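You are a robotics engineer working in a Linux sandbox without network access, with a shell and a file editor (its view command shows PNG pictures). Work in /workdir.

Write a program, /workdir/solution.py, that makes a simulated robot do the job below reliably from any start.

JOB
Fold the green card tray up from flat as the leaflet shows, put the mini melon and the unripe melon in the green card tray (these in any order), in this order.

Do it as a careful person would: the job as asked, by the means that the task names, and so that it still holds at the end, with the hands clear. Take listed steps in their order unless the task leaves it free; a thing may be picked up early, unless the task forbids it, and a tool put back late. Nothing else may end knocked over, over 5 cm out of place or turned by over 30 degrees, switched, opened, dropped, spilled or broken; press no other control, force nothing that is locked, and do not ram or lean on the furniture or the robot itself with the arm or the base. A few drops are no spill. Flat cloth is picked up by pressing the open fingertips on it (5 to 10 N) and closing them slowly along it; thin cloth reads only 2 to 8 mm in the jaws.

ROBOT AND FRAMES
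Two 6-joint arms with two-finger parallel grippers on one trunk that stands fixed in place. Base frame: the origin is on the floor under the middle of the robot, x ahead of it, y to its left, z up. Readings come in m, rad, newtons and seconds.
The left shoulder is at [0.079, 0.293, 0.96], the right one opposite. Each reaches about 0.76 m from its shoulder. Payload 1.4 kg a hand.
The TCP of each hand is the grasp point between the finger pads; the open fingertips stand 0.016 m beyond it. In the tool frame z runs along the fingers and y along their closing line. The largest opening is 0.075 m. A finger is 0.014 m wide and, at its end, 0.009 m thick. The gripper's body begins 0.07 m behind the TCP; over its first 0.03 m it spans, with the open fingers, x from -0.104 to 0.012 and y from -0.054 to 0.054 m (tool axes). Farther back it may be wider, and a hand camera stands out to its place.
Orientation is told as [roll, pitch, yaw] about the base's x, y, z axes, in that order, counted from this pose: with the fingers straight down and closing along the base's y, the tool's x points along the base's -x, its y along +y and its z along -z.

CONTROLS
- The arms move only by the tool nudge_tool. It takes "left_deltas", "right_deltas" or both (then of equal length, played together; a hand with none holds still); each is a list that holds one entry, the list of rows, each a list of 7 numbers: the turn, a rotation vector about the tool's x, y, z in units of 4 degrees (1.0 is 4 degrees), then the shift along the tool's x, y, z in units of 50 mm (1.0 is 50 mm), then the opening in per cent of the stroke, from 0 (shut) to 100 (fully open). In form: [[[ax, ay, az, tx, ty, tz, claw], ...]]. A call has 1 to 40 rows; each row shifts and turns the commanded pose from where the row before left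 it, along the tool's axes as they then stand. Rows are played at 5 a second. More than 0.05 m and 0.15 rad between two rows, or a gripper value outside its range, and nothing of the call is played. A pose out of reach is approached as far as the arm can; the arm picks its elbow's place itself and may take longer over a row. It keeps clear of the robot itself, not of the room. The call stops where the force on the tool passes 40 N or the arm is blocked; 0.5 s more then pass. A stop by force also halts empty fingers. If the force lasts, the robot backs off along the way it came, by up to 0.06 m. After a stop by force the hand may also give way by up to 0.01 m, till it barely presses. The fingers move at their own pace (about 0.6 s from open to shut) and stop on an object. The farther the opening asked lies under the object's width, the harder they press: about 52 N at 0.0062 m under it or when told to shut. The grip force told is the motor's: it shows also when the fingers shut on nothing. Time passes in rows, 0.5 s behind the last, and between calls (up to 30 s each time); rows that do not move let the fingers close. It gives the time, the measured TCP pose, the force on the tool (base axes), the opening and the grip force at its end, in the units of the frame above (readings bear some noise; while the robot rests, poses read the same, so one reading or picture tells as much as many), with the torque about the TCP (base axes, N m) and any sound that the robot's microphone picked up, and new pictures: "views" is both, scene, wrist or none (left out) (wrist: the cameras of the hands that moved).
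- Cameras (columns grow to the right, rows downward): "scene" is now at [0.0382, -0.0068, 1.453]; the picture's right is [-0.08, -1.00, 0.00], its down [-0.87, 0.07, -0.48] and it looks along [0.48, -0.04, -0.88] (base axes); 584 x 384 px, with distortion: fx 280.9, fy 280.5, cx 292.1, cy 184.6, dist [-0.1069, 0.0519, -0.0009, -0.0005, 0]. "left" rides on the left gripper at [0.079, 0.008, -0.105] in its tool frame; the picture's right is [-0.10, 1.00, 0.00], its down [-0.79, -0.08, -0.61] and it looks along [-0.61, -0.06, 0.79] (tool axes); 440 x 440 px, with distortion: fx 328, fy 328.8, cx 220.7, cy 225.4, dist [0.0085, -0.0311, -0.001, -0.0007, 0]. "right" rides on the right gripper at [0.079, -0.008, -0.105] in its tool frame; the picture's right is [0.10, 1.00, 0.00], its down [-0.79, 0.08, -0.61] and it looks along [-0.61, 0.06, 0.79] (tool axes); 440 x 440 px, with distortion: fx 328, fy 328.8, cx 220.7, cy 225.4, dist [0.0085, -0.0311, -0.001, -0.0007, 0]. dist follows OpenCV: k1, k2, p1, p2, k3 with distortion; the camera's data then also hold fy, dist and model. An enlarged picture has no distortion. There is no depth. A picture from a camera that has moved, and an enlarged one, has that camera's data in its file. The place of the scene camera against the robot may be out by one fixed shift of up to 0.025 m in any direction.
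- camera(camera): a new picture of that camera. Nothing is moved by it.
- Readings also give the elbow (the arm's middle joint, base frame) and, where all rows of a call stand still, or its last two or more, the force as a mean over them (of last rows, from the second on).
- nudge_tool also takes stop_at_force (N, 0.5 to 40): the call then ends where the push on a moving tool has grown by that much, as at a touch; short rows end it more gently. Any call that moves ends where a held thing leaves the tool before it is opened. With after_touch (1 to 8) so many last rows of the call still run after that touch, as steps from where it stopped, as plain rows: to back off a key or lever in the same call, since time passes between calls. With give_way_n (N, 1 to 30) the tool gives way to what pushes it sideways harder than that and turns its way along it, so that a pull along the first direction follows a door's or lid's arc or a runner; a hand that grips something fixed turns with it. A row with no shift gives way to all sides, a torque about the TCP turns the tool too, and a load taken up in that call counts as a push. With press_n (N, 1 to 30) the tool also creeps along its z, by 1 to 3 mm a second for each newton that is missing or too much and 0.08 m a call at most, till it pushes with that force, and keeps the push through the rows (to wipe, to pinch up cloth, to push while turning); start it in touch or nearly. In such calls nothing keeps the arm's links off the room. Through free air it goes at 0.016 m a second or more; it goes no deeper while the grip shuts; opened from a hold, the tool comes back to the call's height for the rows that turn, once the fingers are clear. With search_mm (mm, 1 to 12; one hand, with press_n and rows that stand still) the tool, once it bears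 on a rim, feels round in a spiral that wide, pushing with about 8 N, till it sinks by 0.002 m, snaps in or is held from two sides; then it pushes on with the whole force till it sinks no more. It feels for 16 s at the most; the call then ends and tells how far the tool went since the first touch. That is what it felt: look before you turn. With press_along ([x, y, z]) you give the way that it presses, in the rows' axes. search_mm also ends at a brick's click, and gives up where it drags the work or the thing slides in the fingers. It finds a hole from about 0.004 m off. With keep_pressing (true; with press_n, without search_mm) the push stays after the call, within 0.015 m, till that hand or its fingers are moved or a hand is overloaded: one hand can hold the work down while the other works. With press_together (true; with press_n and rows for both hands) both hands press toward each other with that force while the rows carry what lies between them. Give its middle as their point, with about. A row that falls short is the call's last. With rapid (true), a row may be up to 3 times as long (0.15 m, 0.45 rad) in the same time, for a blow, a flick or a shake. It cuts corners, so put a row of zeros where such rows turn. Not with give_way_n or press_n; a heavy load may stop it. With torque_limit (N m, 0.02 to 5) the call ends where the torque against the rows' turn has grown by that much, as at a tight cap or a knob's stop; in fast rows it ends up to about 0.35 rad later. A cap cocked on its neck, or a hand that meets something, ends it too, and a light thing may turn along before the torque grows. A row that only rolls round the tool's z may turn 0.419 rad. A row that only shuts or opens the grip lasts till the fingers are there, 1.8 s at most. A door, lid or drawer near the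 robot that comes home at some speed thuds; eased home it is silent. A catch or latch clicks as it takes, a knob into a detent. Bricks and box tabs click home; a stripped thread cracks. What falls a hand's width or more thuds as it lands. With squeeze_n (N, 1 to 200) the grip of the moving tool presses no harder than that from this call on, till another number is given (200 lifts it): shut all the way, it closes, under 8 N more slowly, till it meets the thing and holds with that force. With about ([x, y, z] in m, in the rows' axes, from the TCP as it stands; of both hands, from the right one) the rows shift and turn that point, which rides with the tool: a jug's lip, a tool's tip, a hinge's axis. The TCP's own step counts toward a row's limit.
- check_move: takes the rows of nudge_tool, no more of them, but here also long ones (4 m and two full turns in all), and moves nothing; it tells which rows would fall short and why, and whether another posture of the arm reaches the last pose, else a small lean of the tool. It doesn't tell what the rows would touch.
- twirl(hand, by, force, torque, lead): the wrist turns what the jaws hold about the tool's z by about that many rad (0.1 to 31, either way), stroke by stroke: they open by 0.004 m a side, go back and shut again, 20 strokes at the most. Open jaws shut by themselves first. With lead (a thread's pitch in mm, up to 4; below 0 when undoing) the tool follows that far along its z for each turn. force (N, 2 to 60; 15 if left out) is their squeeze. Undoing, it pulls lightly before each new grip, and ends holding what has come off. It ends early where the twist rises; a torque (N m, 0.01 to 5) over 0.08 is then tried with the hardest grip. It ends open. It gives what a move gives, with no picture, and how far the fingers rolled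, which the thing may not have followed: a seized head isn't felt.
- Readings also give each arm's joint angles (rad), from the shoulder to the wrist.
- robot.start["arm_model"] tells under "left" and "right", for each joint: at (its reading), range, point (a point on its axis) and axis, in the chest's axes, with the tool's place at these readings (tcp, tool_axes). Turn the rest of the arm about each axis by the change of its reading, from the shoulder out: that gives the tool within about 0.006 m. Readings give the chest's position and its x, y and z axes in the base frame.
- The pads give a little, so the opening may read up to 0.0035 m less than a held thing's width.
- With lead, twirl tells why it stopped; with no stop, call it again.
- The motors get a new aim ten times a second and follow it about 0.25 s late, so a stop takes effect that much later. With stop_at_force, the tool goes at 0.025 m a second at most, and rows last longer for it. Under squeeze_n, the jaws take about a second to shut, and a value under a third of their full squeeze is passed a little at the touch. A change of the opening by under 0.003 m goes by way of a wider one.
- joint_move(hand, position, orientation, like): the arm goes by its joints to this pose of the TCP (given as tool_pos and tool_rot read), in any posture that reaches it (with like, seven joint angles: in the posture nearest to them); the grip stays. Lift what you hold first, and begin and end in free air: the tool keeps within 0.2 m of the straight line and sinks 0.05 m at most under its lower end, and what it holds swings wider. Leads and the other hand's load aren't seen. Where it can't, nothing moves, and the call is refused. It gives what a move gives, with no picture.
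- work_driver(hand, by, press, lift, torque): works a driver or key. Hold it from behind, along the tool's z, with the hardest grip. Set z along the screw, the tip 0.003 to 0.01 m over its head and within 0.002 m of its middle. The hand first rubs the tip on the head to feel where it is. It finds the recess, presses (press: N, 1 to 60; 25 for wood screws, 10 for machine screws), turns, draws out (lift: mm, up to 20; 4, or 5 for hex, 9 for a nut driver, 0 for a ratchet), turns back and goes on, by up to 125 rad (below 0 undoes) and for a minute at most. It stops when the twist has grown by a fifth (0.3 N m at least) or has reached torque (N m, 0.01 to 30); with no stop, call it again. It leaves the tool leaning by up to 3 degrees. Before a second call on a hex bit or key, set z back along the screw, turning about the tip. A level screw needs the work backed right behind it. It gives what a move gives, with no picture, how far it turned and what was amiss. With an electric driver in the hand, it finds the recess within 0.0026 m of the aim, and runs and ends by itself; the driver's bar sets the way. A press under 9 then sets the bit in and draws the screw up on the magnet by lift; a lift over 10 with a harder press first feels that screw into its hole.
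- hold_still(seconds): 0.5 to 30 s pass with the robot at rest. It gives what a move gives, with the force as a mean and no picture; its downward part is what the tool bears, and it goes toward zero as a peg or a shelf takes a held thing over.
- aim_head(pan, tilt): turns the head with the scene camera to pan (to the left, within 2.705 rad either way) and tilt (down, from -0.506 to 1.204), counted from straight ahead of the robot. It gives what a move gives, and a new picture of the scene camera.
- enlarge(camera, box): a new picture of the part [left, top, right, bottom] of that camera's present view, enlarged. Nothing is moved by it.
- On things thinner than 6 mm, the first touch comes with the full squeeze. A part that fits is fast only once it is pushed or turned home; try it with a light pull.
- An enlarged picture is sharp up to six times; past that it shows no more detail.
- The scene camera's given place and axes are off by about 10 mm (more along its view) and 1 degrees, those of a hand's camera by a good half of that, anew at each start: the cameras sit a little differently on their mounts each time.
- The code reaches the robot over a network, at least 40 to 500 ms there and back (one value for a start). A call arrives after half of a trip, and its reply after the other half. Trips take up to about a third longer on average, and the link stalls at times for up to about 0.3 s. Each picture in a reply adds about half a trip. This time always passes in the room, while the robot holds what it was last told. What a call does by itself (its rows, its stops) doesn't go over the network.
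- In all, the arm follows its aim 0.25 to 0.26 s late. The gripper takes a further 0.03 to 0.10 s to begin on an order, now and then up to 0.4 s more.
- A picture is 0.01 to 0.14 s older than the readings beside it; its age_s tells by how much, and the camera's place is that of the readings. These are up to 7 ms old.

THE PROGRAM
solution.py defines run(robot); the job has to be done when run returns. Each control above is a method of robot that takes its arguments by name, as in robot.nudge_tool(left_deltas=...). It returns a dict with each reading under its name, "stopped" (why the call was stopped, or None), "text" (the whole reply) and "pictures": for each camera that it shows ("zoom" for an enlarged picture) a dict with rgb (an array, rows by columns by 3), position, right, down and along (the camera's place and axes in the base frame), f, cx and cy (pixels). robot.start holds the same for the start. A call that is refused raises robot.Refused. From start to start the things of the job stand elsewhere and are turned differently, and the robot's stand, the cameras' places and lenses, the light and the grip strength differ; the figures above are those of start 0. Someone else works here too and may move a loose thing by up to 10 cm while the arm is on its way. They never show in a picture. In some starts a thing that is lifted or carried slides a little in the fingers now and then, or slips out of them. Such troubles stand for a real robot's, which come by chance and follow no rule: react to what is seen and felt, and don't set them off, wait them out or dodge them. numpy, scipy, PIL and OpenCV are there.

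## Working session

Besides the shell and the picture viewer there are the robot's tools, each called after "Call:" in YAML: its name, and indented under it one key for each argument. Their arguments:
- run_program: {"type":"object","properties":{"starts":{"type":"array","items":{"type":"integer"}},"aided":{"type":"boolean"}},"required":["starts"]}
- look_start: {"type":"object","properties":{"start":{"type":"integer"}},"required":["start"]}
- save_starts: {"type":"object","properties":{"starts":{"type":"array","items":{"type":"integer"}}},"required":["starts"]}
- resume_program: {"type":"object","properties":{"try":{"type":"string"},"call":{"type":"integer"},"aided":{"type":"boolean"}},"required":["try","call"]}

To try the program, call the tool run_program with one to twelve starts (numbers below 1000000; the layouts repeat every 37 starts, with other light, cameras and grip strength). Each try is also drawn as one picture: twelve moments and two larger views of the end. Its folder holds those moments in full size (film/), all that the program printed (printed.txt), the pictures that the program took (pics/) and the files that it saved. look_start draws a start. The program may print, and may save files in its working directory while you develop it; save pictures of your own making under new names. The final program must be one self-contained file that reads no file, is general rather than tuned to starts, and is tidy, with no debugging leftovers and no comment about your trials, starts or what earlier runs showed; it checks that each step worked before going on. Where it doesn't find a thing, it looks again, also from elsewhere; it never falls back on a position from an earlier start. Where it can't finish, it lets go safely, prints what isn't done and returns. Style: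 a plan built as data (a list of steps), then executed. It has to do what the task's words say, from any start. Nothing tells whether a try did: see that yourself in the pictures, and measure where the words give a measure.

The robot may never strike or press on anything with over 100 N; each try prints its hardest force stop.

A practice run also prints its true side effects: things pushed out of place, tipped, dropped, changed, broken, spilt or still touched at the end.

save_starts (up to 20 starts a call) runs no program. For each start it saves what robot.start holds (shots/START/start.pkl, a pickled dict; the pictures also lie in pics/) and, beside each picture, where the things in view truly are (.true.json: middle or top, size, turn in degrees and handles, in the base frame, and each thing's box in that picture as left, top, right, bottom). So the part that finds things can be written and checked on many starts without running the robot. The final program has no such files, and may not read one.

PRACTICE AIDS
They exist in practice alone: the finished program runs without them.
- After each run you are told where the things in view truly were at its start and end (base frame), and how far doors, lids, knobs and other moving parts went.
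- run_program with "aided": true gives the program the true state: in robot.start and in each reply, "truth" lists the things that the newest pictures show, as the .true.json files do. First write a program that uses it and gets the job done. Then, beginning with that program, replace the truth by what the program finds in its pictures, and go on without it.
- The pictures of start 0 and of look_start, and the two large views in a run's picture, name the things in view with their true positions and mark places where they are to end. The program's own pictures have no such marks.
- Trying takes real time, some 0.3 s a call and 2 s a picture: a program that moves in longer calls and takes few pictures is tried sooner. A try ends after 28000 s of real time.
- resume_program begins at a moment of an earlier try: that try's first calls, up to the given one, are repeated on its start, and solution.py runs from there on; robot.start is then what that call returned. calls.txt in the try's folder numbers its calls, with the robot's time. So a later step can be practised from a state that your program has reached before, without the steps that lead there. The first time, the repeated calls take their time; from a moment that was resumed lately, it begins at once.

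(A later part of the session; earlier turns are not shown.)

Call:
run_program:
  starts: [0,4,11,14,18,34,21,5]
  aided: true

```text
start 0: the program ran to its end; ended at 438 s after 147 calls; force stops 3, the hardest at 40 N; side effects: none; picture: runs/052_start0/film.png
truly, at the start (base frame, m): green card tray middle [0.282, 0.058, 0.741], turned -44.0 degrees; mini melon middle [0.764, -0.124, 0.772], turned 106.0 degrees; green card tray inside top [0.285, 0.061, 0.743], turned -44.0 degrees; unripe melon middle [0.668, -0.149, 0.772], turned -74.0 degrees; green card tray back wall middle [0.352, 0.131, 0.741], turned to 0.0 degrees (shut 90.0, open 0.0); green card tray right front ear middle [0.322, -0.118, 0.741], turned to 0.0 degrees (shut 90.0, open 0.0); green card tray left back ear middle [0.242, 0.235, 0.741], turned to 0.0 degrees (shut 90.0, open 0.0); green card tray right inner wall middle [0.443, -0.097, 0.741], turned to 0.0 degrees (shut 90.0, open 0.0); green card tray right wall top middle [0.419, -0.073, 0.741], turned to 0.0 degrees (shut 90.0, open 0.0); green card tray right outer wall middle [0.394, -0.049, 0.741], turned to 0.0 degrees (shut 90.0, open 0.0); green card tray right back ear middle [0.46, 0.025, 0.741], turned to 0.0 degrees (shut 90.0, open 0.0); green card tray left outer wall middle [0.171, 0.166, 0.741], turned to 0.0 degrees (shut 90.0, open 0.0); green card tray front wall middle [0.212, -0.014, 0.741], turned to 0.0 degrees (shut 90.0, open 0.0); leaflet middle [0.587, 0.349, 0.873], turned -35.0 degrees; melon rest middle [0.716, -0.137, 0.744], turned 106.0 degrees
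truly, at the end (base frame, m): green card tray middle [0.282, 0.058, 0.741], turned -44.0 degrees; mini melon middle [0.27, 0.101, 0.77], turned -84.0 degrees; green card tray inside top [0.285, 0.061, 0.743], turned -44.0 degrees; unripe melon middle [0.352, 0.026, 0.77], turned -53.0 degrees; green card tray right front ear middle [0.322, -0.118, 0.742], turned to 0.0 degrees (shut 90.0, open 0.0); leaflet middle [0.587, 0.349, 0.873], turned -35.0 degrees; green card tray left back ear middle [0.242, 0.235, 0.742], turned to 0.0 degrees (shut 90.0, open 0.0); green card tray right inner wall middle [0.443, -0.097, 0.742], turned to -0.0 degrees (shut 90.0, open 0.0); green card tray right wall top middle [0.419, -0.073, 0.742], turned to -0.0 degrees (shut 90.0, open 0.0); green card tray right outer wall middle [0.394, -0.049, 0.742], turned to 0.0 degrees (shut 90.0, open 0.0); green card tray back wall middle [0.352, 0.131, 0.741], turned to 0.0 degrees (shut 90.0, open 0.0); green card tray left outer wall middle [0.171, 0.166, 0.742], turned to 0.0 degrees (shut 90.0, open 0.0)
truly, parts that move: green card tray back wall turns from 90 (shut) to 0 (open) degrees: 0 at the start, 0 to 0 on the way, 0 at the end; green card tray right front ear turns from 90 (shut) to 0 (open) degrees: 0 at the start, 0 to 0 on the way, 0 at the end; green card tray left back ear turns from 90 (shut) to 0 (open) degrees: 0 at the start, 0 to 0 on the way, 0 at the end; green card tray right inner wall turns from 90 (shut) to 0 (open) degrees: 0 at the start, 0 to 0 on the way, -0 at the end; green card tray right wall top turns from 90 (shut) to 0 (open) degrees: 0 at the start, 0 to 0 on the way, -0 at the end; green card tray right outer wall turns from 90 (shut) to 0 (open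) degrees: 0 at the start, 0 to 0 on the way, 0 at the end; green card tray right back ear turns from 90 (shut) to 0 (open) degrees: 0 at the start, 0 to 0 on the way, 0 at the end; green card tray left outer wall turns from 90 (shut) to 0 (open) degrees: 0 at the start, 0 to 0 on the way, 0 at the end

start 4: the program ran to its end; ended at 598 s after 220 calls; force stops 4, the hardest at 40 N; side effects: none; picture: runs/052_start4/film.png
truly, at the start (base frame, m): green card tray middle [0.295, 0.093, 0.741], turned -48.0 degrees; mini melon middle [0.735, -0.118, 0.772], turned 9.0 degrees; green card tray inside top [0.298, 0.096, 0.743], turned -48.0 degrees; unripe melon middle [0.72, -0.02, 0.772], turned -171.0 degrees; green card tray right front ear middle [0.324, -0.085, 0.741], turned to 0.0 degrees (shut 90.0, open 0.0); green card tray right wall top middle [0.424, -0.047, 0.741], turned to 0.0 degrees (shut 90.0, open 0.0); green card tray right outer wall middle [0.4, -0.021, 0.741], turned to 0.0 degrees (shut 90.0, open 0.0); green card tray right inner wall middle [0.447, -0.072, 0.741], turned to 0.0 degrees (shut 90.0, open 0.0); green card tray front wall middle [0.221, 0.025, 0.741], turned to 0.0 degrees (shut 90.0, open 0.0); green card tray back wall middle [0.37, 0.161, 0.741], turned to 0.0 degrees (shut 90.0, open 0.0); green card tray left outer wall middle [0.191, 0.208, 0.741], turned to 0.0 degrees (shut 90.0, open 0.0); green card tray left back ear middle [0.267, 0.272, 0.741], turned to 0.0 degrees (shut 90.0, open 0.0); green card tray left wall top middle [0.167, 0.233, 0.741], turned to 0.0 degrees (shut 90.0, open 0.0); green card tray right back ear middle [0.471, 0.049, 0.741], turned to 0.0 degrees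 (shut 90.0, open 0.0); green card tray left inner wall middle [0.144, 0.259, 0.741], turned to 0.0 degrees (shut 90.0, open 0.0); leaflet middle [0.632, 0.322, 0.873], turned -44.0 degrees
truly, at the end (base frame, m): green card tray middle [0.295, 0.093, 0.741], turned -48.0 degrees; mini melon middle [0.332, 0.022, 0.77], turned 119.0 degrees; green card tray inside top [0.298, 0.096, 0.743], turned -48.0 degrees; unripe melon middle [0.283, 0.123, 0.77], turned -116.0 degrees; green card tray left back ear middle [0.267, 0.272, 0.742], turned to 0.0 degrees (shut 90.0, open 0.0); green card tray right front ear middle [0.324, -0.085, 0.742], turned to 0.0 degrees (shut 90.0, open 0.0); green card tray left inner wall middle [0.144, 0.259, 0.742], turned to -0.0 degrees (shut 90.0, open 0.0); green card tray left wall top middle [0.167, 0.233, 0.742], turned to -0.0 degrees (shut 90.0, open 0.0); green card tray left outer wall middle [0.191, 0.208, 0.741], turned to 0.0 degrees (shut 90.0, open 0.0); green card tray right inner wall middle [0.447, -0.072, 0.742], turned to -0.0 degrees (shut 90.0, open 0.0); leaflet middle [0.632, 0.322, 0.873], turned -44.0 degrees; green card tray right wall top middle [0.424, -0.047, 0.742], turned to -0.0 degrees (shut 90.0, open 0.0); green card tray back wall middle [0.37, 0.161, 0.741], turned to 0.0 degrees (shut 90.0, open 0.0); green card tray right outer wall middle [0.4, -0.021, 0.742], turned to 0.0 degrees (shut 90.0, open 0.0)
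truly, parts that move: green card tray right front ear turns from 90 (shut) to 0 (open) degrees: 0 at the start, 0 to 0 on the way, 0 at the end; green card tray right wall top turns from 90 (shut) to 0 (open) degrees: 0 at the start, 0 to 0 on the way, -0 at the end; green card tray right outer wall turns from 90 (shut) to 0 (open) degrees: 0 at the start, 0 to 0 on the way, 0 at the end; green card tray right inner wall turns from 90 (shut) to 0 (open) degrees: 0 at the start, 0 to 0 on the way, -0 at the end; green card tray front wall turns from 90 (shut) to 0 (open) degrees: 0 at the start, 0 to 0 on the way, 0 at the end; green card tray back wall turns from 90 (shut) to 0 (open) degrees: 0 at the start, 0 to 0 on the way, 0 at the end; green card tray left outer wall turns from 90 (shut) to 0 (open) degrees: 0 at the start, 0 to 0 on the way, 0 at the end; green card tray left back ear turns from 90 (shut) to 0 (open) degrees: 0 at the start, 0 to 0 on the way, 0 at the end

start 11: the program ran to its end; ended at 383 s after 153 calls; force stops 0; side effects: none; picture: runs/052_start11/film.png
truly, at the start (base frame, m): green card tray middle [0.393, 0.092, 0.741], turned -30.0 degrees; mini melon middle [0.802, -0.215, 0.772], turned 111.0 degrees; green card tray inside top [0.395, 0.095, 0.743], turned -30.0 degrees; unripe melon middle [0.709, -0.25, 0.772], turned -69.0 degrees; leaflet middle [0.55, 0.432, 0.873], turned -43.0 degrees; green card tray left back ear middle [0.312, 0.253, 0.741], turned to 0.0 degrees (shut 90.0, open 0.0); green card tray left inner wall middle [0.199, 0.204, 0.741], turned to 0.0 degrees (shut 90.0, open 0.0); green card tray left wall top middle [0.228, 0.187, 0.741], turned to 0.0 degrees (shut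 90.0, open 0.0); green card tray left outer wall middle [0.259, 0.169, 0.741], turned to 0.0 degrees (shut 90.0, open 0.0); green card tray back wall middle [0.443, 0.179, 0.741], turned to 0.0 degrees (shut 90.0, open 0.0)
truly, at the end (base frame, m): green card tray middle [0.393, 0.092, 0.741], turned -30.0 degrees; mini melon middle [0.323, 0.101, 0.77], turned -48.0 degrees; green card tray inside top [0.395, 0.095, 0.743], turned -30.0 degrees; unripe melon middle [0.435, 0.051, 0.77], turned -24.0 degrees; leaflet middle [0.55, 0.432, 0.873], turned -43.0 degrees; green card tray left back ear middle [0.312, 0.253, 0.742], turned to 0.0 degrees (shut 90.0, open 0.0); green card tray left inner wall middle [0.199, 0.204, 0.742], turned to -0.0 degrees (shut 90.0, open 0.0); green card tray left wall top middle [0.228, 0.187, 0.742], turned to -0.0 degrees (shut 90.0, open 0.0); green card tray right front ear middle [0.474, -0.07, 0.742], turned to 0.0 degrees (shut 90.0, open 0.0); green card tray left outer wall middle [0.259, 0.169, 0.742], turned to 0.0 degrees (shut 90.0, open 0.0); green card tray back wall middle [0.443, 0.179, 0.741], turned to 0.0 degrees (shut 90.0, open 0.0); green card tray front wall middle [0.343, 0.004, 0.742], turned to 0.0 degrees (shut 90.0, open 0.0)
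truly, parts that move: green card tray left back ear turns from 90 (shut) to 0 (open) degrees: 0 at the start, 0 to 0 on the way, 0 at the end; green card tray left inner wall turns from 90 (shut) to 0 (open) degrees: 0 at the start, 0 to 0 on the way, -0 at the end; green card tray left wall top turns from 90 (shut) to 0 (open) degrees: 0 at the start, 0 to 0 on the way, -0 at the end; green card tray left outer wall turns from 90 (shut) to 0 (open) degrees: 0 at the start, 0 to 0 on the way, 0 at the end; green card tray back wall turns from 90 (shut) to 0 (open) degrees: 0 at the start, 0 to 0 on the way, 0 at the end; green card tray right front ear turns from 90 (shut) to 0 (open) degrees: 0 at the start, 0 to 0 on the way, 0 at the end; green card tray front wall turns from 90 (shut) to 0 (open) degrees: 0 at the start, 0 to 0 on the way, 0 at the end; green card tray left front ear turns from 90 (shut) to 0 (open) degrees: 0 at the start, 0 to 0 on the way, 0 at the end

start 14: the program ran to its end; ended at 488 s after 194 calls; force stops 0; side effects: none; picture: runs/052_start14/film.png
truly, at the start (base frame, m): green card tray middle [0.303, 0.242, 0.741], turned -56.0 degrees; mini melon middle [0.719, -0.007, 0.772], turned -29.0 degrees; green card tray inside top [0.306, 0.244, 0.743], turned -56.0 degrees; unripe melon middle [0.769, 0.079, 0.772], turned 151.0 degrees; green card tray back wall middle [0.386, 0.299, 0.741], turned to 0.0 degrees (shut 90.0, open 0.0); green card tray front wall middle [0.22, 0.185, 0.741], turned to 0.0 degrees (shut 90.0, open 0.0); green card tray left outer wall middle [0.216, 0.37, 0.741], turned to 0.0 degrees (shut 90.0, open 0.0); green card tray right outer wall middle [0.391, 0.114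, 0.741], turned to 0.0 degrees (shut 90.0, open 0.0); green card tray left back ear middle [0.3, 0.423, 0.741], turned to 0.0 degrees (shut 90.0, open 0.0); green card tray right back ear middle [0.47, 0.173, 0.741], turned to 0.0 degrees (shut 90.0, open 0.0); green card tray left wall top middle [0.196, 0.399, 0.741], turned to 0.0 degrees (shut 90.0, open 0.0); green card tray right front ear middle [0.306, 0.061, 0.741], turned to 0.0 degrees (shut 90.0, open 0.0); leaflet middle [0.539, 0.374, 0.873], turned -47.0 degrees; green card tray right wall top middle [0.41, 0.085, 0.741], turned to 0.0 degrees (shut 90.0, open 0.0); green card tray left inner wall middle [0.177, 0.427, 0.741], turned to 0.0 degrees (shut 90.0, open 0.0); green card tray right inner wall middle [0.43, 0.057, 0.741], turned to 0.0 degrees (shut 90.0, open 0.0)
truly, at the end (base frame, m): green card tray middle [0.303, 0.242, 0.741], turned -56.0 degrees; mini melon middle [0.327, 0.168, 0.77], turned 118.0 degrees; green card tray inside top [0.306, 0.244, 0.743], turned -56.0 degrees; unripe melon middle [0.784, 0.067, 0.772], turned 167.0 degrees; green card tray left back ear middle [0.3, 0.423, 0.742], turned to -0.0 degrees (shut 90.0, open 0.0); leaflet middle [0.549, 0.378, 0.873], turned -45.0 degrees; green card tray left outer wall middle [0.216, 0.37, 0.741], turned to 0.0 degrees (shut 90.0, open 0.0); green card tray left wall top middle [0.196, 0.399, 0.741], turned to -0.0 degrees (shut 90.0, open 0.0); green card tray back wall middle [0.386, 0.299, 0.741], turned to 0.0 degrees (shut 90.0, open 0.0); green card tray left inner wall middle [0.177, 0.427, 0.741], turned to -0.0 degrees (shut 90.0, open 0.0); green card tray front wall middle [0.22, 0.185, 0.741], turned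 to 0.0 degrees (shut 90.0, open 0.0); green card tray right back ear middle [0.47, 0.173, 0.742], turned to 0.0 degrees (shut 90.0, open 0.0)
truly, parts that move: green card tray back wall turns from 90 (shut) to 0 (open) degrees: 0 at the start, 0 to 0 on the way, 0 at the end; green card tray front wall turns from 90 (shut) to 0 (open) degrees: 0 at the start, 0 to 0 on the way, 0 at the end; green card tray left outer wall turns from 90 (shut) to 0 (open) degrees: 0 at the start, 0 to 0 on the way, 0 at the end; green card tray right outer wall turns from 90 (shut) to 0 (open) degrees: 0 at the start, 0 to 0 on the way, 0 at the end; green card tray left back ear turns from 90 (shut) to 0 (open) degrees: 0 at the start, 0 to 0 on the way, -0 at the end; green card tray right back ear turns from 90 (shut) to 0 (open) degrees: 0 at the start, 0 to 0 on the way, 0 at the end; green card tray left wall top turns from 90 (shut) to 0 (open) degrees: 0 at the start, 0 to 0 on the way, -0 at the end; green card tray right front ear turns from 90 (shut) to 0 (open) degrees: 0 at the start, 0 to 0 on the way, 0 at the end

start 18: the program ran to its end; ended at 589 s after 235 calls; force stops 5, the hardest at 40 N; side effects: none; picture: runs/052_start18/film.png
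truly, at the start (base frame, m): green card tray middle [0.357, 0.153, 0.741], turned -55.0 degrees; mini melon middle [0.756, -0.081, 0.772], turned -177.0 degrees; green card tray inside top [0.36, 0.155, 0.743], turned -55.0 degrees; unripe melon middle [0.76, -0.18, 0.772], turned 3.0 degrees; green card tray back wall middle [0.439, 0.211, 0.741], turned to 0.0 degrees (shut 90.0, open 0.0); green card tray left outer wall middle [0.267, 0.279, 0.741], turned to 0.0 degrees (shut 90.0, open 0.0); green card tray front wall middle [0.275, 0.095, 0.741], turned to 0.0 degrees (shut 90.0, open 0.0); green card tray left back ear middle [0.35, 0.334, 0.741], turned to 0.0 degrees (shut 90.0, open 0.0); green card tray left wall top middle [0.247, 0.308, 0.741], turned to 0.0 degrees (shut 90.0, open 0.0); green card tray left front ear middle [0.188, 0.219, 0.741], turned to 0.0 degrees (shut 90.0, open 0.0); green card tray left inner wall middle [0.227, 0.336, 0.741], turned to 0.0 degrees (shut 90.0, open 0.0); green card tray right outer wall middle [0.446, 0.027, 0.741], turned to 0.0 degrees (shut 90.0, open 0.0); green card tray right back ear middle [0.525, 0.087, 0.741], turned to 0.0 degrees (shut 90.0, open 0.0); green card tray right front ear middle [0.363, -0.028, 0.741], turned to 0.0 degrees (shut 90.0, open 0.0); green card tray right wall top middle [0.467, -0.002, 0.741], turned to 0.0 degrees (shut 90.0, open 0.0); green card tray right inner wall middle [0.486, -0.03, 0.741], turned to 0.0 degrees (shut 90.0, open 0.0)
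truly, at the end (base frame, m): green card tray middle [0.357, 0.153, 0.741], turned -55.0 degrees; mini melon middle [0.39, 0.06, 0.77], turned -51.0 degrees; green card tray inside top [0.36, 0.155, 0.743], turned -55.0 degrees; unripe melon middle [0.314, 0.188, 0.77], turned 123.0 degrees; green card tray left back ear middle [0.35, 0.334, 0.742], turned to 0.0 degrees (shut 90.0, open 0.0); green card tray left inner wall middle [0.227, 0.336, 0.742], turned to -0.0 degrees (shut 90.0, open 0.0); green card tray left wall top middle [0.247, 0.308, 0.742], turned to -0.0 degrees (shut 90.0, open 0.0); green card tray left outer wall middle [0.267, 0.279, 0.741], turned to 0.0 degrees (shut 90.0, open 0.0); leaflet middle [0.575, 0.472, 0.873], turned -43.0 degrees; green card tray left front ear middle [0.188, 0.219, 0.742], turned to 0.0 degrees (shut 90.0, open 0.0); green card tray back wall middle [0.439, 0.211, 0.741], turned to 0.0 degrees (shut 90.0, open 0.0); green card tray right front ear middle [0.363, -0.028, 0.742], turned to 0.0 degrees (shut 90.0, open 0.0)
truly, parts that move: green card tray back wall turns from 90 (shut) to 0 (open) degrees: 0 at the start, 0 to 0 on the way, 0 at the end; green card tray left outer wall turns from 90 (shut) to 0 (open) degrees: 0 at the start, 0 to 0 on the way, 0 at the end; green card tray front wall turns from 90 (shut) to 0 (open) degrees: 0 at the start, 0 to 0 on the way, 0 at the end; green card tray left back ear turns from 90 (shut) to 0 (open) degrees: 0 at the start, 0 to 0 on the way, 0 at the end; green card tray left wall top turns from 90 (shut) to 0 (open) degrees: 0 at the start, 0 to 0 on the way, -0 at the end; green card tray left front ear turns from 90 (shut) to 0 (open) degrees: 0 at the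 start, 0 to 0 on the way, 0 at the end; green card tray left inner wall turns from 90 (shut) to 0 (open) degrees: 0 at the start, 0 to 0 on the way, -0 at the end; green card tray right outer wall turns from 90 (shut) to 0 (open) degrees: 0 at the start, 0 to 0 on the way, 0 at the end

start 34: the program ran to its end; ended at 378 s after 172 calls; force stops 4, the hardest at 40 N; side effects: none; picture: runs/052_start34/film.png
truly, at the start (base frame, m): green card tray middle [0.355, 0.251, 0.741], turned -13.0 degrees; mini melon middle [0.666, -0.013, 0.772], turned -119.0 degrees; green card tray inside top [0.356, 0.255, 0.743], turned -13.0 degrees; unripe melon middle [0.752, -0.062, 0.772], turned 61.0 degrees; green card tray front wall middle [0.333, 0.153, 0.741], turned to 0.0 degrees (shut 90.0, open 0.0); green card tray back wall middle [0.377, 0.349, 0.741], turned to 0.0 degrees (shut 90.0, open 0.0); green card tray left outer wall middle [0.204, 0.285, 0.741], turned to 0.0 degrees (shut 90.0, open 0.0); green card tray left front ear middle [0.186, 0.188, 0.741], turned to 0.0 degrees (shut 90.0, open 0.0); green card tray left wall top middle [0.17, 0.293, 0.741], turned to 0.0 degrees (shut 90.0, open 0.0); green card tray left back ear middle [0.23, 0.381, 0.741], turned to 0.0 degrees (shut 90.0, open 0.0); green card tray right outer wall middle [0.506, 0.217, 0.741], turned to 0.0 degrees (shut 90.0, open 0.0); green card tray right front ear middle [0.48, 0.121, 0.741], turned to 0.0 degrees (shut 90.0, open 0.0); green card tray left inner wall middle [0.137, 0.301, 0.741], turned to 0.0 degrees (shut 90.0, open 0.0); green card tray right wall top middle [0.54, 0.209, 0.741], turned to 0.0 degrees (shut 90.0, open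 0.0); green card tray right back ear middle [0.524, 0.314, 0.741], turned to 0.0 degrees (shut 90.0, open 0.0); green card tray right inner wall middle [0.574, 0.201, 0.741], turned to 0.0 degrees (shut 90.0, open 0.0)
truly, at the end (base frame, m): green card tray middle [0.355, 0.251, 0.741], turned -13.0 degrees; mini melon middle [0.417, 0.2, 0.77], turned -136.0 degrees; green card tray inside top [0.356, 0.255, 0.743], turned -13.0 degrees; unripe melon middle [0.289, 0.225, 0.77], turned 88.0 degrees; green card tray left back ear middle [0.23, 0.381, 0.741], turned to 0.0 degrees (shut 90.0, open 0.0); green card tray back wall middle [0.377, 0.349, 0.741], turned to 0.0 degrees (shut 90.0, open 0.0); green card tray left outer wall middle [0.204, 0.285, 0.741], turned to 0.0 degrees (shut 90.0, open 0.0); green card tray left wall top middle [0.17, 0.293, 0.742], turned to -0.0 degrees (shut 90.0, open 0.0); leaflet middle [0.604, 0.468, 0.873], turned -44.0 degrees; green card tray left inner wall middle [0.137, 0.301, 0.742], turned to -0.0 degrees (shut 90.0, open 0.0); green card tray right back ear middle [0.524, 0.314, 0.742], turned to 0.0 degrees (shut 90.0, open 0.0); green card tray left front ear middle [0.186, 0.188, 0.741], turned to 0.0 degrees (shut 90.0, open 0.0); green card tray front wall middle [0.333, 0.153, 0.741], turned to 0.0 degrees (shut 90.0, open 0.0); green card tray right outer wall middle [0.506, 0.217, 0.742], turned to 0.0 degrees (shut 90.0, open 0.0)
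truly, parts that move: green card tray front wall turns from 90 (shut) to 0 (open) degrees: 0 at the start, 0 to 0 on the way, 0 at the end; green card tray back wall turns from 90 (shut) to 0 (open) degrees: 0 at the start, 0 to 0 on the way, 0 at the end; green card tray left outer wall turns from 90 (shut) to 0 (open) degrees: 0 at the start, 0 to 0 on the way, 0 at the end; green card tray left front ear turns from 90 (shut) to 0 (open) degrees: 0 at the start, 0 to 0 on the way, 0 at the end; green card tray left wall top turns from 90 (shut) to 0 (open) degrees: 0 at the start, 0 to 0 on the way, -0 at the end; green card tray left back ear turns from 90 (shut) to 0 (open) degrees: 0 at the start, 0 to 0 on the way, 0 at the end; green card tray right outer wall turns from 90 (shut) to 0 (open) degrees: 0 at the start, 0 to 0 on the way, 0 at the end; green card tray right front ear turns from 90 (shut) to 0 (open) degrees: 0 at the start, 0 to 0 on the way, 0 at the end

start 21: the program ran to its end; ended at 197 s after 103 calls; force stops 0; side effects: none; picture: runs/052_start21/film.png
truly, at the start (base frame, m): green card tray middle [0.41, 0.066, 0.741], turned -60.0 degrees; mini melon middle [0.679, -0.071, 0.772], turned -18.0 degrees; green card tray inside top [0.413, 0.068, 0.743], turned -60.0 degrees; unripe melon middle [0.712, 0.023, 0.772], turned 162.0 degrees; green card tray left outer wall middle [0.331, 0.2, 0.741], turned to 0.0 degrees (shut 90.0, open 0.0); green card tray left wall top middle [0.314, 0.23, 0.741], turned to 0.0 degrees (shut 90.0, open 0.0); green card tray left back ear middle [0.419, 0.246, 0.741], turned to 0.0 degrees (shut 90.0, open 0.0); green card tray left inner wall middle [0.297, 0.259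, 0.741], turned to 0.0 degrees (shut 90.0, open 0.0); leaflet middle [0.526, 0.331, 0.873], turned -36.0 degrees; green card tray left front ear middle [0.248, 0.146, 0.741], turned to 0.0 degrees (shut 90.0, open 0.0); green card tray right front ear middle [0.4, -0.115, 0.741], turned to 0.0 degrees (shut 90.0, open 0.0); green card tray back wall middle [0.497, 0.116, 0.741], turned to 0.0 degrees (shut 90.0, open 0.0); green card tray front wall middle [0.323, 0.015, 0.741], turned to 0.0 degrees (shut 90.0, open 0.0); green card tray right outer wall middle [0.488, -0.068, 0.741], turned to 0.0 degrees (shut 90.0, open 0.0); green card tray right wall top middle [0.505, -0.098, 0.741], turned to 0.0 degrees (shut 90.0, open 0.0); green card tray right inner wall middle [0.523, -0.128, 0.741], turned to 0.0 degrees (shut 90.0, open 0.0)
truly, at the end (base frame, m): green card tray middle [0.41, 0.066, 0.741], turned -60.0 degrees; mini melon middle [0.351, 0.109, 0.77], turned 122.0 degrees; green card tray inside top [0.413, 0.068, 0.743], turned -60.0 degrees; unripe melon middle [0.468, 0.035, 0.77], turned 73.0 degrees; leaflet middle [0.532, 0.332, 0.873], turned -36.0 degrees; green card tray left inner wall middle [0.297, 0.259, 0.741], turned to -0.0 degrees (shut 90.0, open 0.0); green card tray left wall top middle [0.314, 0.23, 0.741], turned to -0.0 degrees (shut 90.0, open 0.0); green card tray right front ear middle [0.4, -0.115, 0.742], turned to 0.0 degrees (shut 90.0, open 0.0); green card tray left back ear middle [0.419, 0.246, 0.742], turned to 0.0 degrees (shut 90.0, open 0.0); green card tray left outer wall middle [0.331, 0.2, 0.741], turned to 0.0 degrees (shut 90.0, open 0.0); green card tray right inner wall middle [0.523, -0.128, 0.742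], turned to -0.0 degrees (shut 90.0, open 0.0); green card tray right wall top middle [0.505, -0.098, 0.742], turned to -0.0 degrees (shut 90.0, open 0.0); green card tray right outer wall middle [0.488, -0.068, 0.742], turned to 0.0 degrees (shut 90.0, open 0.0); green card tray left front ear middle [0.248, 0.146, 0.741], turned to 0.0 degrees (shut 90.0, open 0.0)
truly, parts that move: green card tray left outer wall turns from 90 (shut) to 0 (open) degrees: 0 at the start, 0 to 0 on the way, 0 at the end; green card tray left wall top turns from 90 (shut) to 0 (open) degrees: 0 at the start, 0 to 0 on the way, -0 at the end; green card tray left back ear turns from 90 (shut) to 0 (open) degrees: 0 at the start, 0 to 0 on the way, 0 at the end; green card tray left inner wall turns from 90 (shut) to 0 (open) degrees: 0 at the start, 0 to 0 on the way, -0 at the end; green card tray left front ear turns from 90 (shut) to 0 (open) degrees: 0 at the start, 0 to 0 on the way, 0 at the end; green card tray right front ear turns from 90 (shut) to 0 (open) degrees: 0 at the start, 0 to 0 on the way, 0 at the end; green card tray back wall turns from 90 (shut) to 0 (open) degrees: 0 at the start, 0 to 0 on the way, 0 at the end; green card tray front wall turns from 90 (shut) to 0 (open) degrees: 0 at the start, 0 to 0 on the way, 0 at the end

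start 5: the program ran to its end; ended at 392 s after 130 calls; force stops 2, the hardest at 40 N; side effects: none; picture: runs/052_start5/film.png
truly, at the start (base frame, m): green card tray middle [0.314, 0.112, 0.741], turned -33.0 degrees; mini melon middle [0.726, -0.048, 0.772], turned 124.0 degrees; green card tray inside top [0.316, 0.116, 0.743], turned -33.0 degrees; unripe melon middle [0.643, -0.102, 0.772], turned -56.0 degrees; green card tray back wall middle [0.369, 0.197, 0.741], turned to 0.0 degrees (shut 90.0, open 0.0); green card tray right back ear middle [0.495, 0.114, 0.741], turned to 0.0 degrees (shut 90.0, open 0.0); green card tray left back ear middle [0.241, 0.277, 0.741], turned to 0.0 degrees (shut 90.0, open 0.0); green card tray right outer wall middle [0.444, 0.028, 0.741], turned to 0.0 degrees (shut 90.0, open 0.0); green card tray front wall middle [0.26, 0.028, 0.741], turned to 0.0 degrees (shut 90.0, open 0.0); green card tray left outer wall middle [0.184, 0.196, 0.741], turned to 0.0 degrees (shut 90.0, open 0.0); green card tray right wall top middle [0.474, 0.009, 0.741], turned to 0.0 degrees (shut 90.0, open 0.0); green card tray left wall top middle [0.155, 0.215, 0.741], turned to 0.0 degrees (shut 90.0, open 0.0); leaflet middle [0.592, 0.311, 0.873], turned -25.0 degrees; green card tray right front ear middle [0.387, -0.053, 0.741], turned to 0.0 degrees (shut 90.0, open 0.0); green card tray right inner wall middle [0.503, -0.009, 0.741], turned to 0.0 degrees (shut 90.0, open 0.0); green card tray left inner wall middle [0.126, 0.234, 0.741], turned to 0.0 degrees (shut 90.0, open 0.0)
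truly, at the end (base frame, m): green card tray middle [0.314, 0.112, 0.741], turned -33.0 degrees; mini melon middle [0.291, 0.103, 0.77], turned -47.0 degrees; unripe melon middle [0.368, 0.052, 0.77], turned -32.0 degrees; green card tray left back ear middle [0.241, 0.277, 0.742], turned to 0.0 degrees (shut 90.0, open 0.0); leaflet middle [0.592, 0.311, 0.873], turned -25.0 degrees; green card tray back wall middle [0.369, 0.197, 0.741], turned to 0.0 degrees (shut 90.0, open 0.0); green card tray right front ear middle [0.387, -0.053, 0.742], turned to 0.0 degrees (shut 90.0, open 0.0); green card tray left outer wall middle [0.184, 0.196, 0.742], turned to 0.0 degrees (shut 90.0, open 0.0); green card tray left wall top middle [0.155, 0.215, 0.742], turned to -0.0 degrees (shut 90.0, open 0.0); green card tray left inner wall middle [0.126, 0.234, 0.742], turned to -0.0 degrees (shut 90.0, open 0.0)
truly, parts that move: green card tray back wall turns from 90 (shut) to 0 (open) degrees: 0 at the start, 0 to 0 on the way, 0 at the end; green card tray right back ear turns from 90 (shut) to 0 (open) degrees: 0 at the start, 0 to 0 on the way, 0 at the end; green card tray left back ear turns from 90 (shut) to 0 (open) degrees: 0 at the start, 0 to 0 on the way, 0 at the end; green card tray right outer wall turns from 90 (shut) to 0 (open) degrees: 0 at the start, 0 to 0 on the way, 0 at the end; green card tray front wall turns from 90 (shut) to 0 (open) degrees: 0 at the start, 0 to 0 on the way, 0 at the end; green card tray left outer wall turns from 90 (shut) to 0 (open) degrees: 0 at the start, 0 to 0 on the way, 0 at the end; green card tray right wall top turns from 90 (shut) to 0 (open) degrees: 0 at the start, 0 to 0 on the way, -0 at the end; green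 card tray left wall top turns from 90 (shut) to 0 (open) degrees: 0 at the start, 0 to 0 on the way, -0 at the end
```

```bash
cd /workdir; cat mock_all.txt; python3 tr.py 052 0,4,11 | grep -v '^#.* lay ' | sed -E 's/stage [123] lag \[[^]]*\] (now \[[^]]*\]) \w \[[^]]*\] F\[[^]]*\] w[0-9.]*/\1/g; s/melons m \[[^]]*\] off \[[^]]*\] -?[0-9]+ ?//g' | cut -c1-620
```

```text
1 (0.430,0.161,-91)  697s cpu 256 costs 1 4 2 3 2 2 1 3 1 0 1 1 0 0 to (0.460,0.131,-91) W ; to (0.370,0.101,-81) W
6 (0.481,0.207,-82)  749s cpu 262 costs 1 3 3 4 1 2 2 2 1 1 1 1 0 0 to (0.391,0.147,-82) W ; to (0.451,0.147,-82) W ; to (0.421,0.087,-82) W
--- 0
survey (.288,.054,-45) W-1,-3 share .91 9mm scene [-4 9 -7 9 15 -9] mounts {'l': [2.0, -2.0, -2.0], 'r': [-3.0, 7.0, 1.0]}; u [.67 -.157 .772] off [2 -8 -0] -3; rest (.722,-.147,15) true [.716, -.137] 16; leaflet [.526 .271] 50 [.006 -.001]
#24 33s pick up unripe melon; u [.67 -.157 .772] off [2 -8 -0] -2; grasp r short 5 tilt 22 slope 21 skew 16; close [-0 11 5] off [2 3 5] 1; grasp r short 5 tilt 22 slope 21 skew 14; now [1 -0 -0]; close [1 -0 -1] off [4 3 3] 1; grasp r short 10 tilt 22 slope 21 skew 14; now [-0 1 0]; close [2 -3 -1] off [5 0 3] 0; grasp r short 10 tilt 22 slope 21 skew 14; now [-1 2 2]; gripped r [420 124 23] F[-2 -4 0] w56.1; risen r [419 121 68] F[4 8 -3] w56.1
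#51 176s draw mini melon nearer on its rest; u [.354 .022 .772] off [2 -4 2] 1; rest (.722,-.145,15) true [.716, -.137] 16; slide [-110 0]; close [-7 11 1] off [-2 2 1] -2; above rest r [426 145 15] F[-4 -5 2] w.0; STOP #58 row16 r 40N; !! right hand was stopped: row16 r 40N
#66 211s draw mini melon nearer on its rest; u [.354 .022 .772] off [2 -4 2] 1; rest (.713,-.143,15) true [.716, -.137] 16; slide [-90 0]; close [-7 11 2] off [-2 1 1] -2; above rest r [416 141 14] F[-3 -4 2] w.0; STOP #73 row19 r 40N; !! right hand was stopped: row19 r 40N
#81 247s draw mini melon nearer on its rest; u [.354 .022 .772] off [2 -4 2] 1; rest (.693,-.138,15) true [.707, -.133] 17; slide [-89 -16]; close [-7 10 2] off [-3 2 1] -2; above rest r [398 128 14] F[-3 -5 1] w.0; slid r [350 62 -1] F[4 6 6] w.0; rest (.633,-.141,18) true [.688, -.13] 17; u [.354 .022 .772] off [2 -4 2] 1
#93 288s pick up mini melon; u [.354 .022 .772] off [2 -4 2] 1; grasp r short 5 tilt 32 slope 29 skew 2; close [-4 10 2] off [1 2 1] -1; grasp r short 10 tilt 32 slope 29 skew 4; now [1 0 -1]; close [2 -1 -1] off [3 1 1] -2; grasp r short 10 tilt 32 slope 29 skew 4; now [0 -2 0]; close [2 0 -2] off [5 1 -1] -2; grasp r short 10 tilt 32 slope 29 skew 5; now [1 -1 2]; gripped r [405 157 20] F[-3 -4 0] w53.4; risen r [404 153 63] F[-2 -1 -3] w53.4
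#123 372s slide rest back; rest (.631,-.138,20) true [.628, -.133] 20; slide [91 -9]; above rest r [377 79 14] F[-2 -3 2] w.0; STOP #128 row14 r 40N; !! right hand was stopped: row14 r 40N
#136 408s slide rest back; rest (.633,-.138,20) true [.628, -.133] 20; slide [89 -9]; above rest r [371 83 14] F[-2 -3 2] w.0; slid r [433 145 3] F[-3 -1 14] w.0; rest (.715,-.134,21) true [.628, -.133] 20
--- 4
survey (.301,.089,-47) W0,-3 share .91 10mm scene [-5 -2 -2 -6 -16 14] mounts {'l': [-5.0, -3.0, 9.0], 'r': [-4.0, 3.0, -3.0]}; u [.729 -.017 .771] off [9 3 -1] 1; rest (.737,-.067,101) None; leaflet [.561 .256] 45 [.004 -.003]
#24 29s draw mini melon nearer on its rest; u [.729 -.017 .771] off [9 3 -1] 1; rest (.737,-.069,101) None; slide [-79 -14]; close [-7 -2 9] off [3 -0 8] -2; above rest r [389 183 28] F[-3 -7 1] w.1; slid r [347 119 11] F[4 8 4] w.1; rest (.730,-.069,100) true [.727, -.069] 99; u [.723 -.02 .771] off [9 3 -1] -0
#36 125s draw mini melon nearer on its rest; u [.723 -.02 .771] off [9 3 -1] 1; rest (.730,-.069,100) true [.727, -.069] 99; slide [-80 0]; close [-6 -1 7] off [5 2 7] 1; above rest r [391 190 28] F[-2 -7 2] w.0; slid r [341 136 12] F[6 7 5] w.0; rest (.707,-.069,99) true [.72, -.072] 98; u [.703 -.019 .771] off [9 2 -1] 0
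#48 158s draw mini melon nearer on its rest; u [.703 -.019 .771] off [9 2 -1] -0; rest (.707,-.067,101) true [.72, -.072] 98; slide [-59 -10]; close [-5 -1 7] off [5 1 7] 1; above rest r [368 163 26] F[-3 -7 1] w.1; STOP #55 row17 r 40N; !! right hand was stopped: row17 r 40N
#63 199s pick up mini melon; u [.697 -.02 .771] off [9 2 -1] 2; grasp r short 0 tilt 48 slope 0 skew 6; close [5 1 -0] off [15 3 -1] 1; grasp r short 0 tilt 51 slope 0 skew 6; now [3 3 -1]; close [2 -1 0] off [17 2 -1] 0; grasp r short 0 tilt 51 slope 0 skew 7; now [-0 1 -0]; close [-3 4 2] off [14 6 1] 21; grasp r short 0 tilt 52 slope 1 skew 1; now [1 1 1]; gripped r [429 174 26] F[3 6 -0] w57.2; risen r [428 171 70] F[2 5 -3] w57.2
#92 270s draw unripe melon nearer on its rest; u [.697 -.019 .771] off [9 3 -1] 2; rest (.701,-.069,99) true [.693, -.071] 99; slide [-47 -17]; MOVED unripe melon is not where it was l [-219 233 329] F[0 0 0] w75.0
#97 285s draw unripe melon nearer on its rest; u [.697 -.019 .771] off [9 3 -1] 2; rest (.701,-.069,99) true [.693, -.071] 99; slide [-49 -9]; MOVED unripe melon is not where it was l [-219 233 329] F[-0 0 0] w75.0
#103 310s draw unripe melon nearer on its rest; u [.697 -.019 .771] off [9 3 -1] 2; rest (.701,-.069,99) true [.693, -.071] 99; slide [-47 -17]; MOVED unripe melon is not where it was l [-219 233 329] F[0 -1 0] w75.0
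#109 330s draw unripe melon nearer on its rest; u [.697 -.019 .771] off [9 3 -1] 1; rest (.701,-.069,99) true [.693, -.071] 99; slide [-47 -17]; MOVED unripe melon is not where it was l [-219 233 329] F[-0 -0 0] w75.0
#115 353s draw unripe melon nearer on its rest; u [.697 -.02 .771] off [9 2 -1] 2; rest (.701,-.069,99) true [.693, -.071] 99; slide [-49 -9]; MOVED unripe melon is not where it was l [-219 233 329] F[-1 0 -0] w75.0
#121 379s draw unripe melon nearer on its rest; u [.697 -.019 .771] off [9 3 -1] 1; rest (.701,-.069,99) true [.693, -.071] 99; slide [-47 -17]; MOVED unripe melon is not where it was l [-219 233 329] F[1 -0 -0] w75.0
#127 392s draw unripe melon nearer on its rest; u [.697 -.019 .771] off [9 3 -1] 2; rest (.701,-.069,99) true [.693, -.071] 99; slide [-49 -9]; close [-12 -1 10] off [-3 2 9] 2; above rest r [387 147 25] F[-3 -5 1] w.0; slid r [363 112 10] F[4 6 7] w.0; rest (.683,-.080,90) true [.693, -.071] 99; u [.686 -.029 .771] off [9 3 -1] -1
#140 420s draw unripe melon nearer on its rest; u [.686 -.029 .771] off [9 3 -1] -1; rest (.683,-.080,89) true [.693, -.071] 99; slide [-49 9]; MOVED unripe melon is not where it was l [-219 233 329] F[-1 -0 -1] w75.0
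#145 441s draw unripe melon nearer on its rest; u [.686 -.029 .771] off [9 3 -1] -1; rest (.683,-.080,89) true [.672, -.081] 89; slide [-49 9]; MOVED unripe melon is not where it was l [-219 233 329] F[-1 -1 1] w75.0
#151 459s pick up unripe melon; u [.686 -.029 .771] off [9 3 -1] -1; grasp r short 5 tilt 49 slope 13 skew 3; close [3 -4 -1] off [13 -1 -2] -1; grasp r short 5 tilt 49 slope 13 skew 3; now [-1 -1 -1]; close [4 1 -1] off [16 -0 -3] -0; grasp r short 5 tilt 52 slope 15 skew 2; now [2 -0 -1]; close [-2 2 3] off [15 2 -1] 12; grasp r short 5 tilt 51 slope 14 skew 3; now [1 1 0]; gripped r [353 210 31] F[-1 -4 3] w54.8; risen r [352 207 98] F[-0 -2 -4] w54.8
#179 510s slide rest back; rest (.680,-.080,90) true [.672, -.081] 89; slide [57 14]; above rest r [384 137 35] F[-1 -5 2] w.0; STOP #184 row17 r 40N; !! right hand was stopped: row17 r 40N
#192 539s slide rest back; rest (.705,-.076,90) true [.672, -.081] 89; slide [32 9]; above rest r [398 160 32] F[-2 -7 1] w.0; STOP #197 row14 r 40N; !! right hand was stopped: row14 r 40N
#205 564s slide rest back; rest (.709,-.074,91) true [.672, -.081] 89; slide [28 7]; above rest r [398 166 33] F[-2 -6 2] w.0; STOP #210 row14 r 40N; !! right hand was stopped: row14 r 40N; Stopped: could not slide rest back Not done: put melons' rest back.
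--- 11
survey (.401,.092,-31) W1,-2 [-1 E2,-1] share .92 11mm scene [-14 -11 -33 16 1 -27] mounts {'l': [-5.0, 6.0, 5.0], 'r': [-6.0, 5.0, 16.0]}; u [.706 -.255 .771] off [-3 -5 -1] -1; rest (.751,-.235,20) None; leaflet [.503 .349] 46 [-.019 .013]
#24 28s draw unripe melon nearer on its rest; u [.706 -.255 .771] off [-3 -5 -1] -1; rest (.755,-.239,20) None; slide [-113 65]; !! no hand can reach melons' rest
#31 73s draw unripe melon nearer on its rest; u [.706 -.255 .771] off [-3 -5 -1] -1; rest (.753,-.239,19) None; slide [-113 65]; !! no hand can reach melons' rest
#38 80s draw unripe melon nearer on its rest; u [.706 -.255 .771] off [-3 -5 -1] -1; rest (.751,-.235,20) None; slide [-113 65]; close [2 13 -4] off [-2 8 -5] 2; above rest r [445 -75 26] F[-6 -7 3] w.0; slid r [316 -80 4] F[8 4 4] w.0; rest (.749,-.234,23) true [.755, -.232] 21; u [.702 -.251 .771] off [-2 -5 -1] -2
#51 107s pick up unripe melon; u [.702 -.251 .771] off [-2 -5 -1] -2; grasp r short 5 tilt 30 slope 29 skew 1; close [0 10 3] off [-2 4 2] -1; grasp r short 5 tilt 32 slope 25 skew 0; now [1 -2 -1]; close [-1 -3 1] off [-3 1 3] -0; grasp r short 5 tilt 32 slope 25 skew 1; now [0 2 -1]; close [0 0 -1] off [-3 1 1] 1; grasp r short 5 tilt 32 slope 25 skew 2; now [-0 0 1]; gripped r [441 -140 27] F[-1 -0 0] w52.9; risen r [438 -143 70] F[-3 -4 -2] w52.9
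#78 158s draw mini melon nearer on its rest; u [.441 .049 .772] off [6 -2 2] -1; rest (.749,-.232,21) true [.75, -.226] 24; slide [-113 65]; close [-4 6 2] off [-5 -2 1] -1; above rest r [436 -107 29] F[-3 -3 2] w.0; slid r [308 -112 9] F[6 1 6] w.0; rest (.666,-.189,18) true [.75, -.227] 24; u [.441 .049 .772] off [6 -2 2] -1
#90 192s draw mini melon nearer on its rest; u [.441 .049 .772] off [6 -2 2] -1; rest (.666,-.189,18) true [.75, -.227] 24; slide [-47 17]; close [-2 8 -1] off [-2 2 -2] -2; above rest r [340 -115 24] F[-6 -5 1] w.1; slid r [301 -122 6] F[9 3 7] w.1; rest (.654,-.185,19) true [.667, -.185] 20; u [.441 .049 .772] off [6 -2 2] -2
#102 234s draw mini melon nearer on its rest; u [.441 .048 .772] off [6 -3 2] -1; rest (.654,-.185,19) true [.667, -.185] 20; slide [-35 20]; close [-4 6 2] off [-4 -1 2] -1; above rest r [328 -119 23] F[-2 -0 0] w.0; slid r [300 -119 6] F[8 3 8] w.0; rest (.653,-.183,18) true [.654, -.181] 20; u [.441 .049 .772] off [6 -2 2] -1
#114 263s pick up mini melon; u [.441 .049 .772] off [6 -2 2] -1; grasp r short 5 tilt 30 slope 29 skew 9; close [-2 8 3] off [-2 2 2] -1; grasp r short 10 tilt 30 slope 30 skew 1; now [-1 -2 -2]; close [1 -2 -1] off [-1 -0 1] -2; grasp r short 10 tilt 30 slope 30 skew 0; now [-0 3 2]; close [0 -1 -2] off [-1 -1 -1] -2; grasp r short 10 tilt 30 slope 30 skew 0; now [2 1 -0]; gripped r [398 -71 28] F[1 2 -0] w53.5; risen r [396 -73 105] F[-6 -7 -2] w53.5
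#142 345s slide rest back; rest (.653,-.183,18) true [.653, -.18] 19; slide [98 -52]; above rest r [358 -112 28] F[-3 -3 3] w.0; slid r [468 -103 10] F[-11 -4 11] w.0; rest (.751,-.228,19) true [.653, -.18] 19
```

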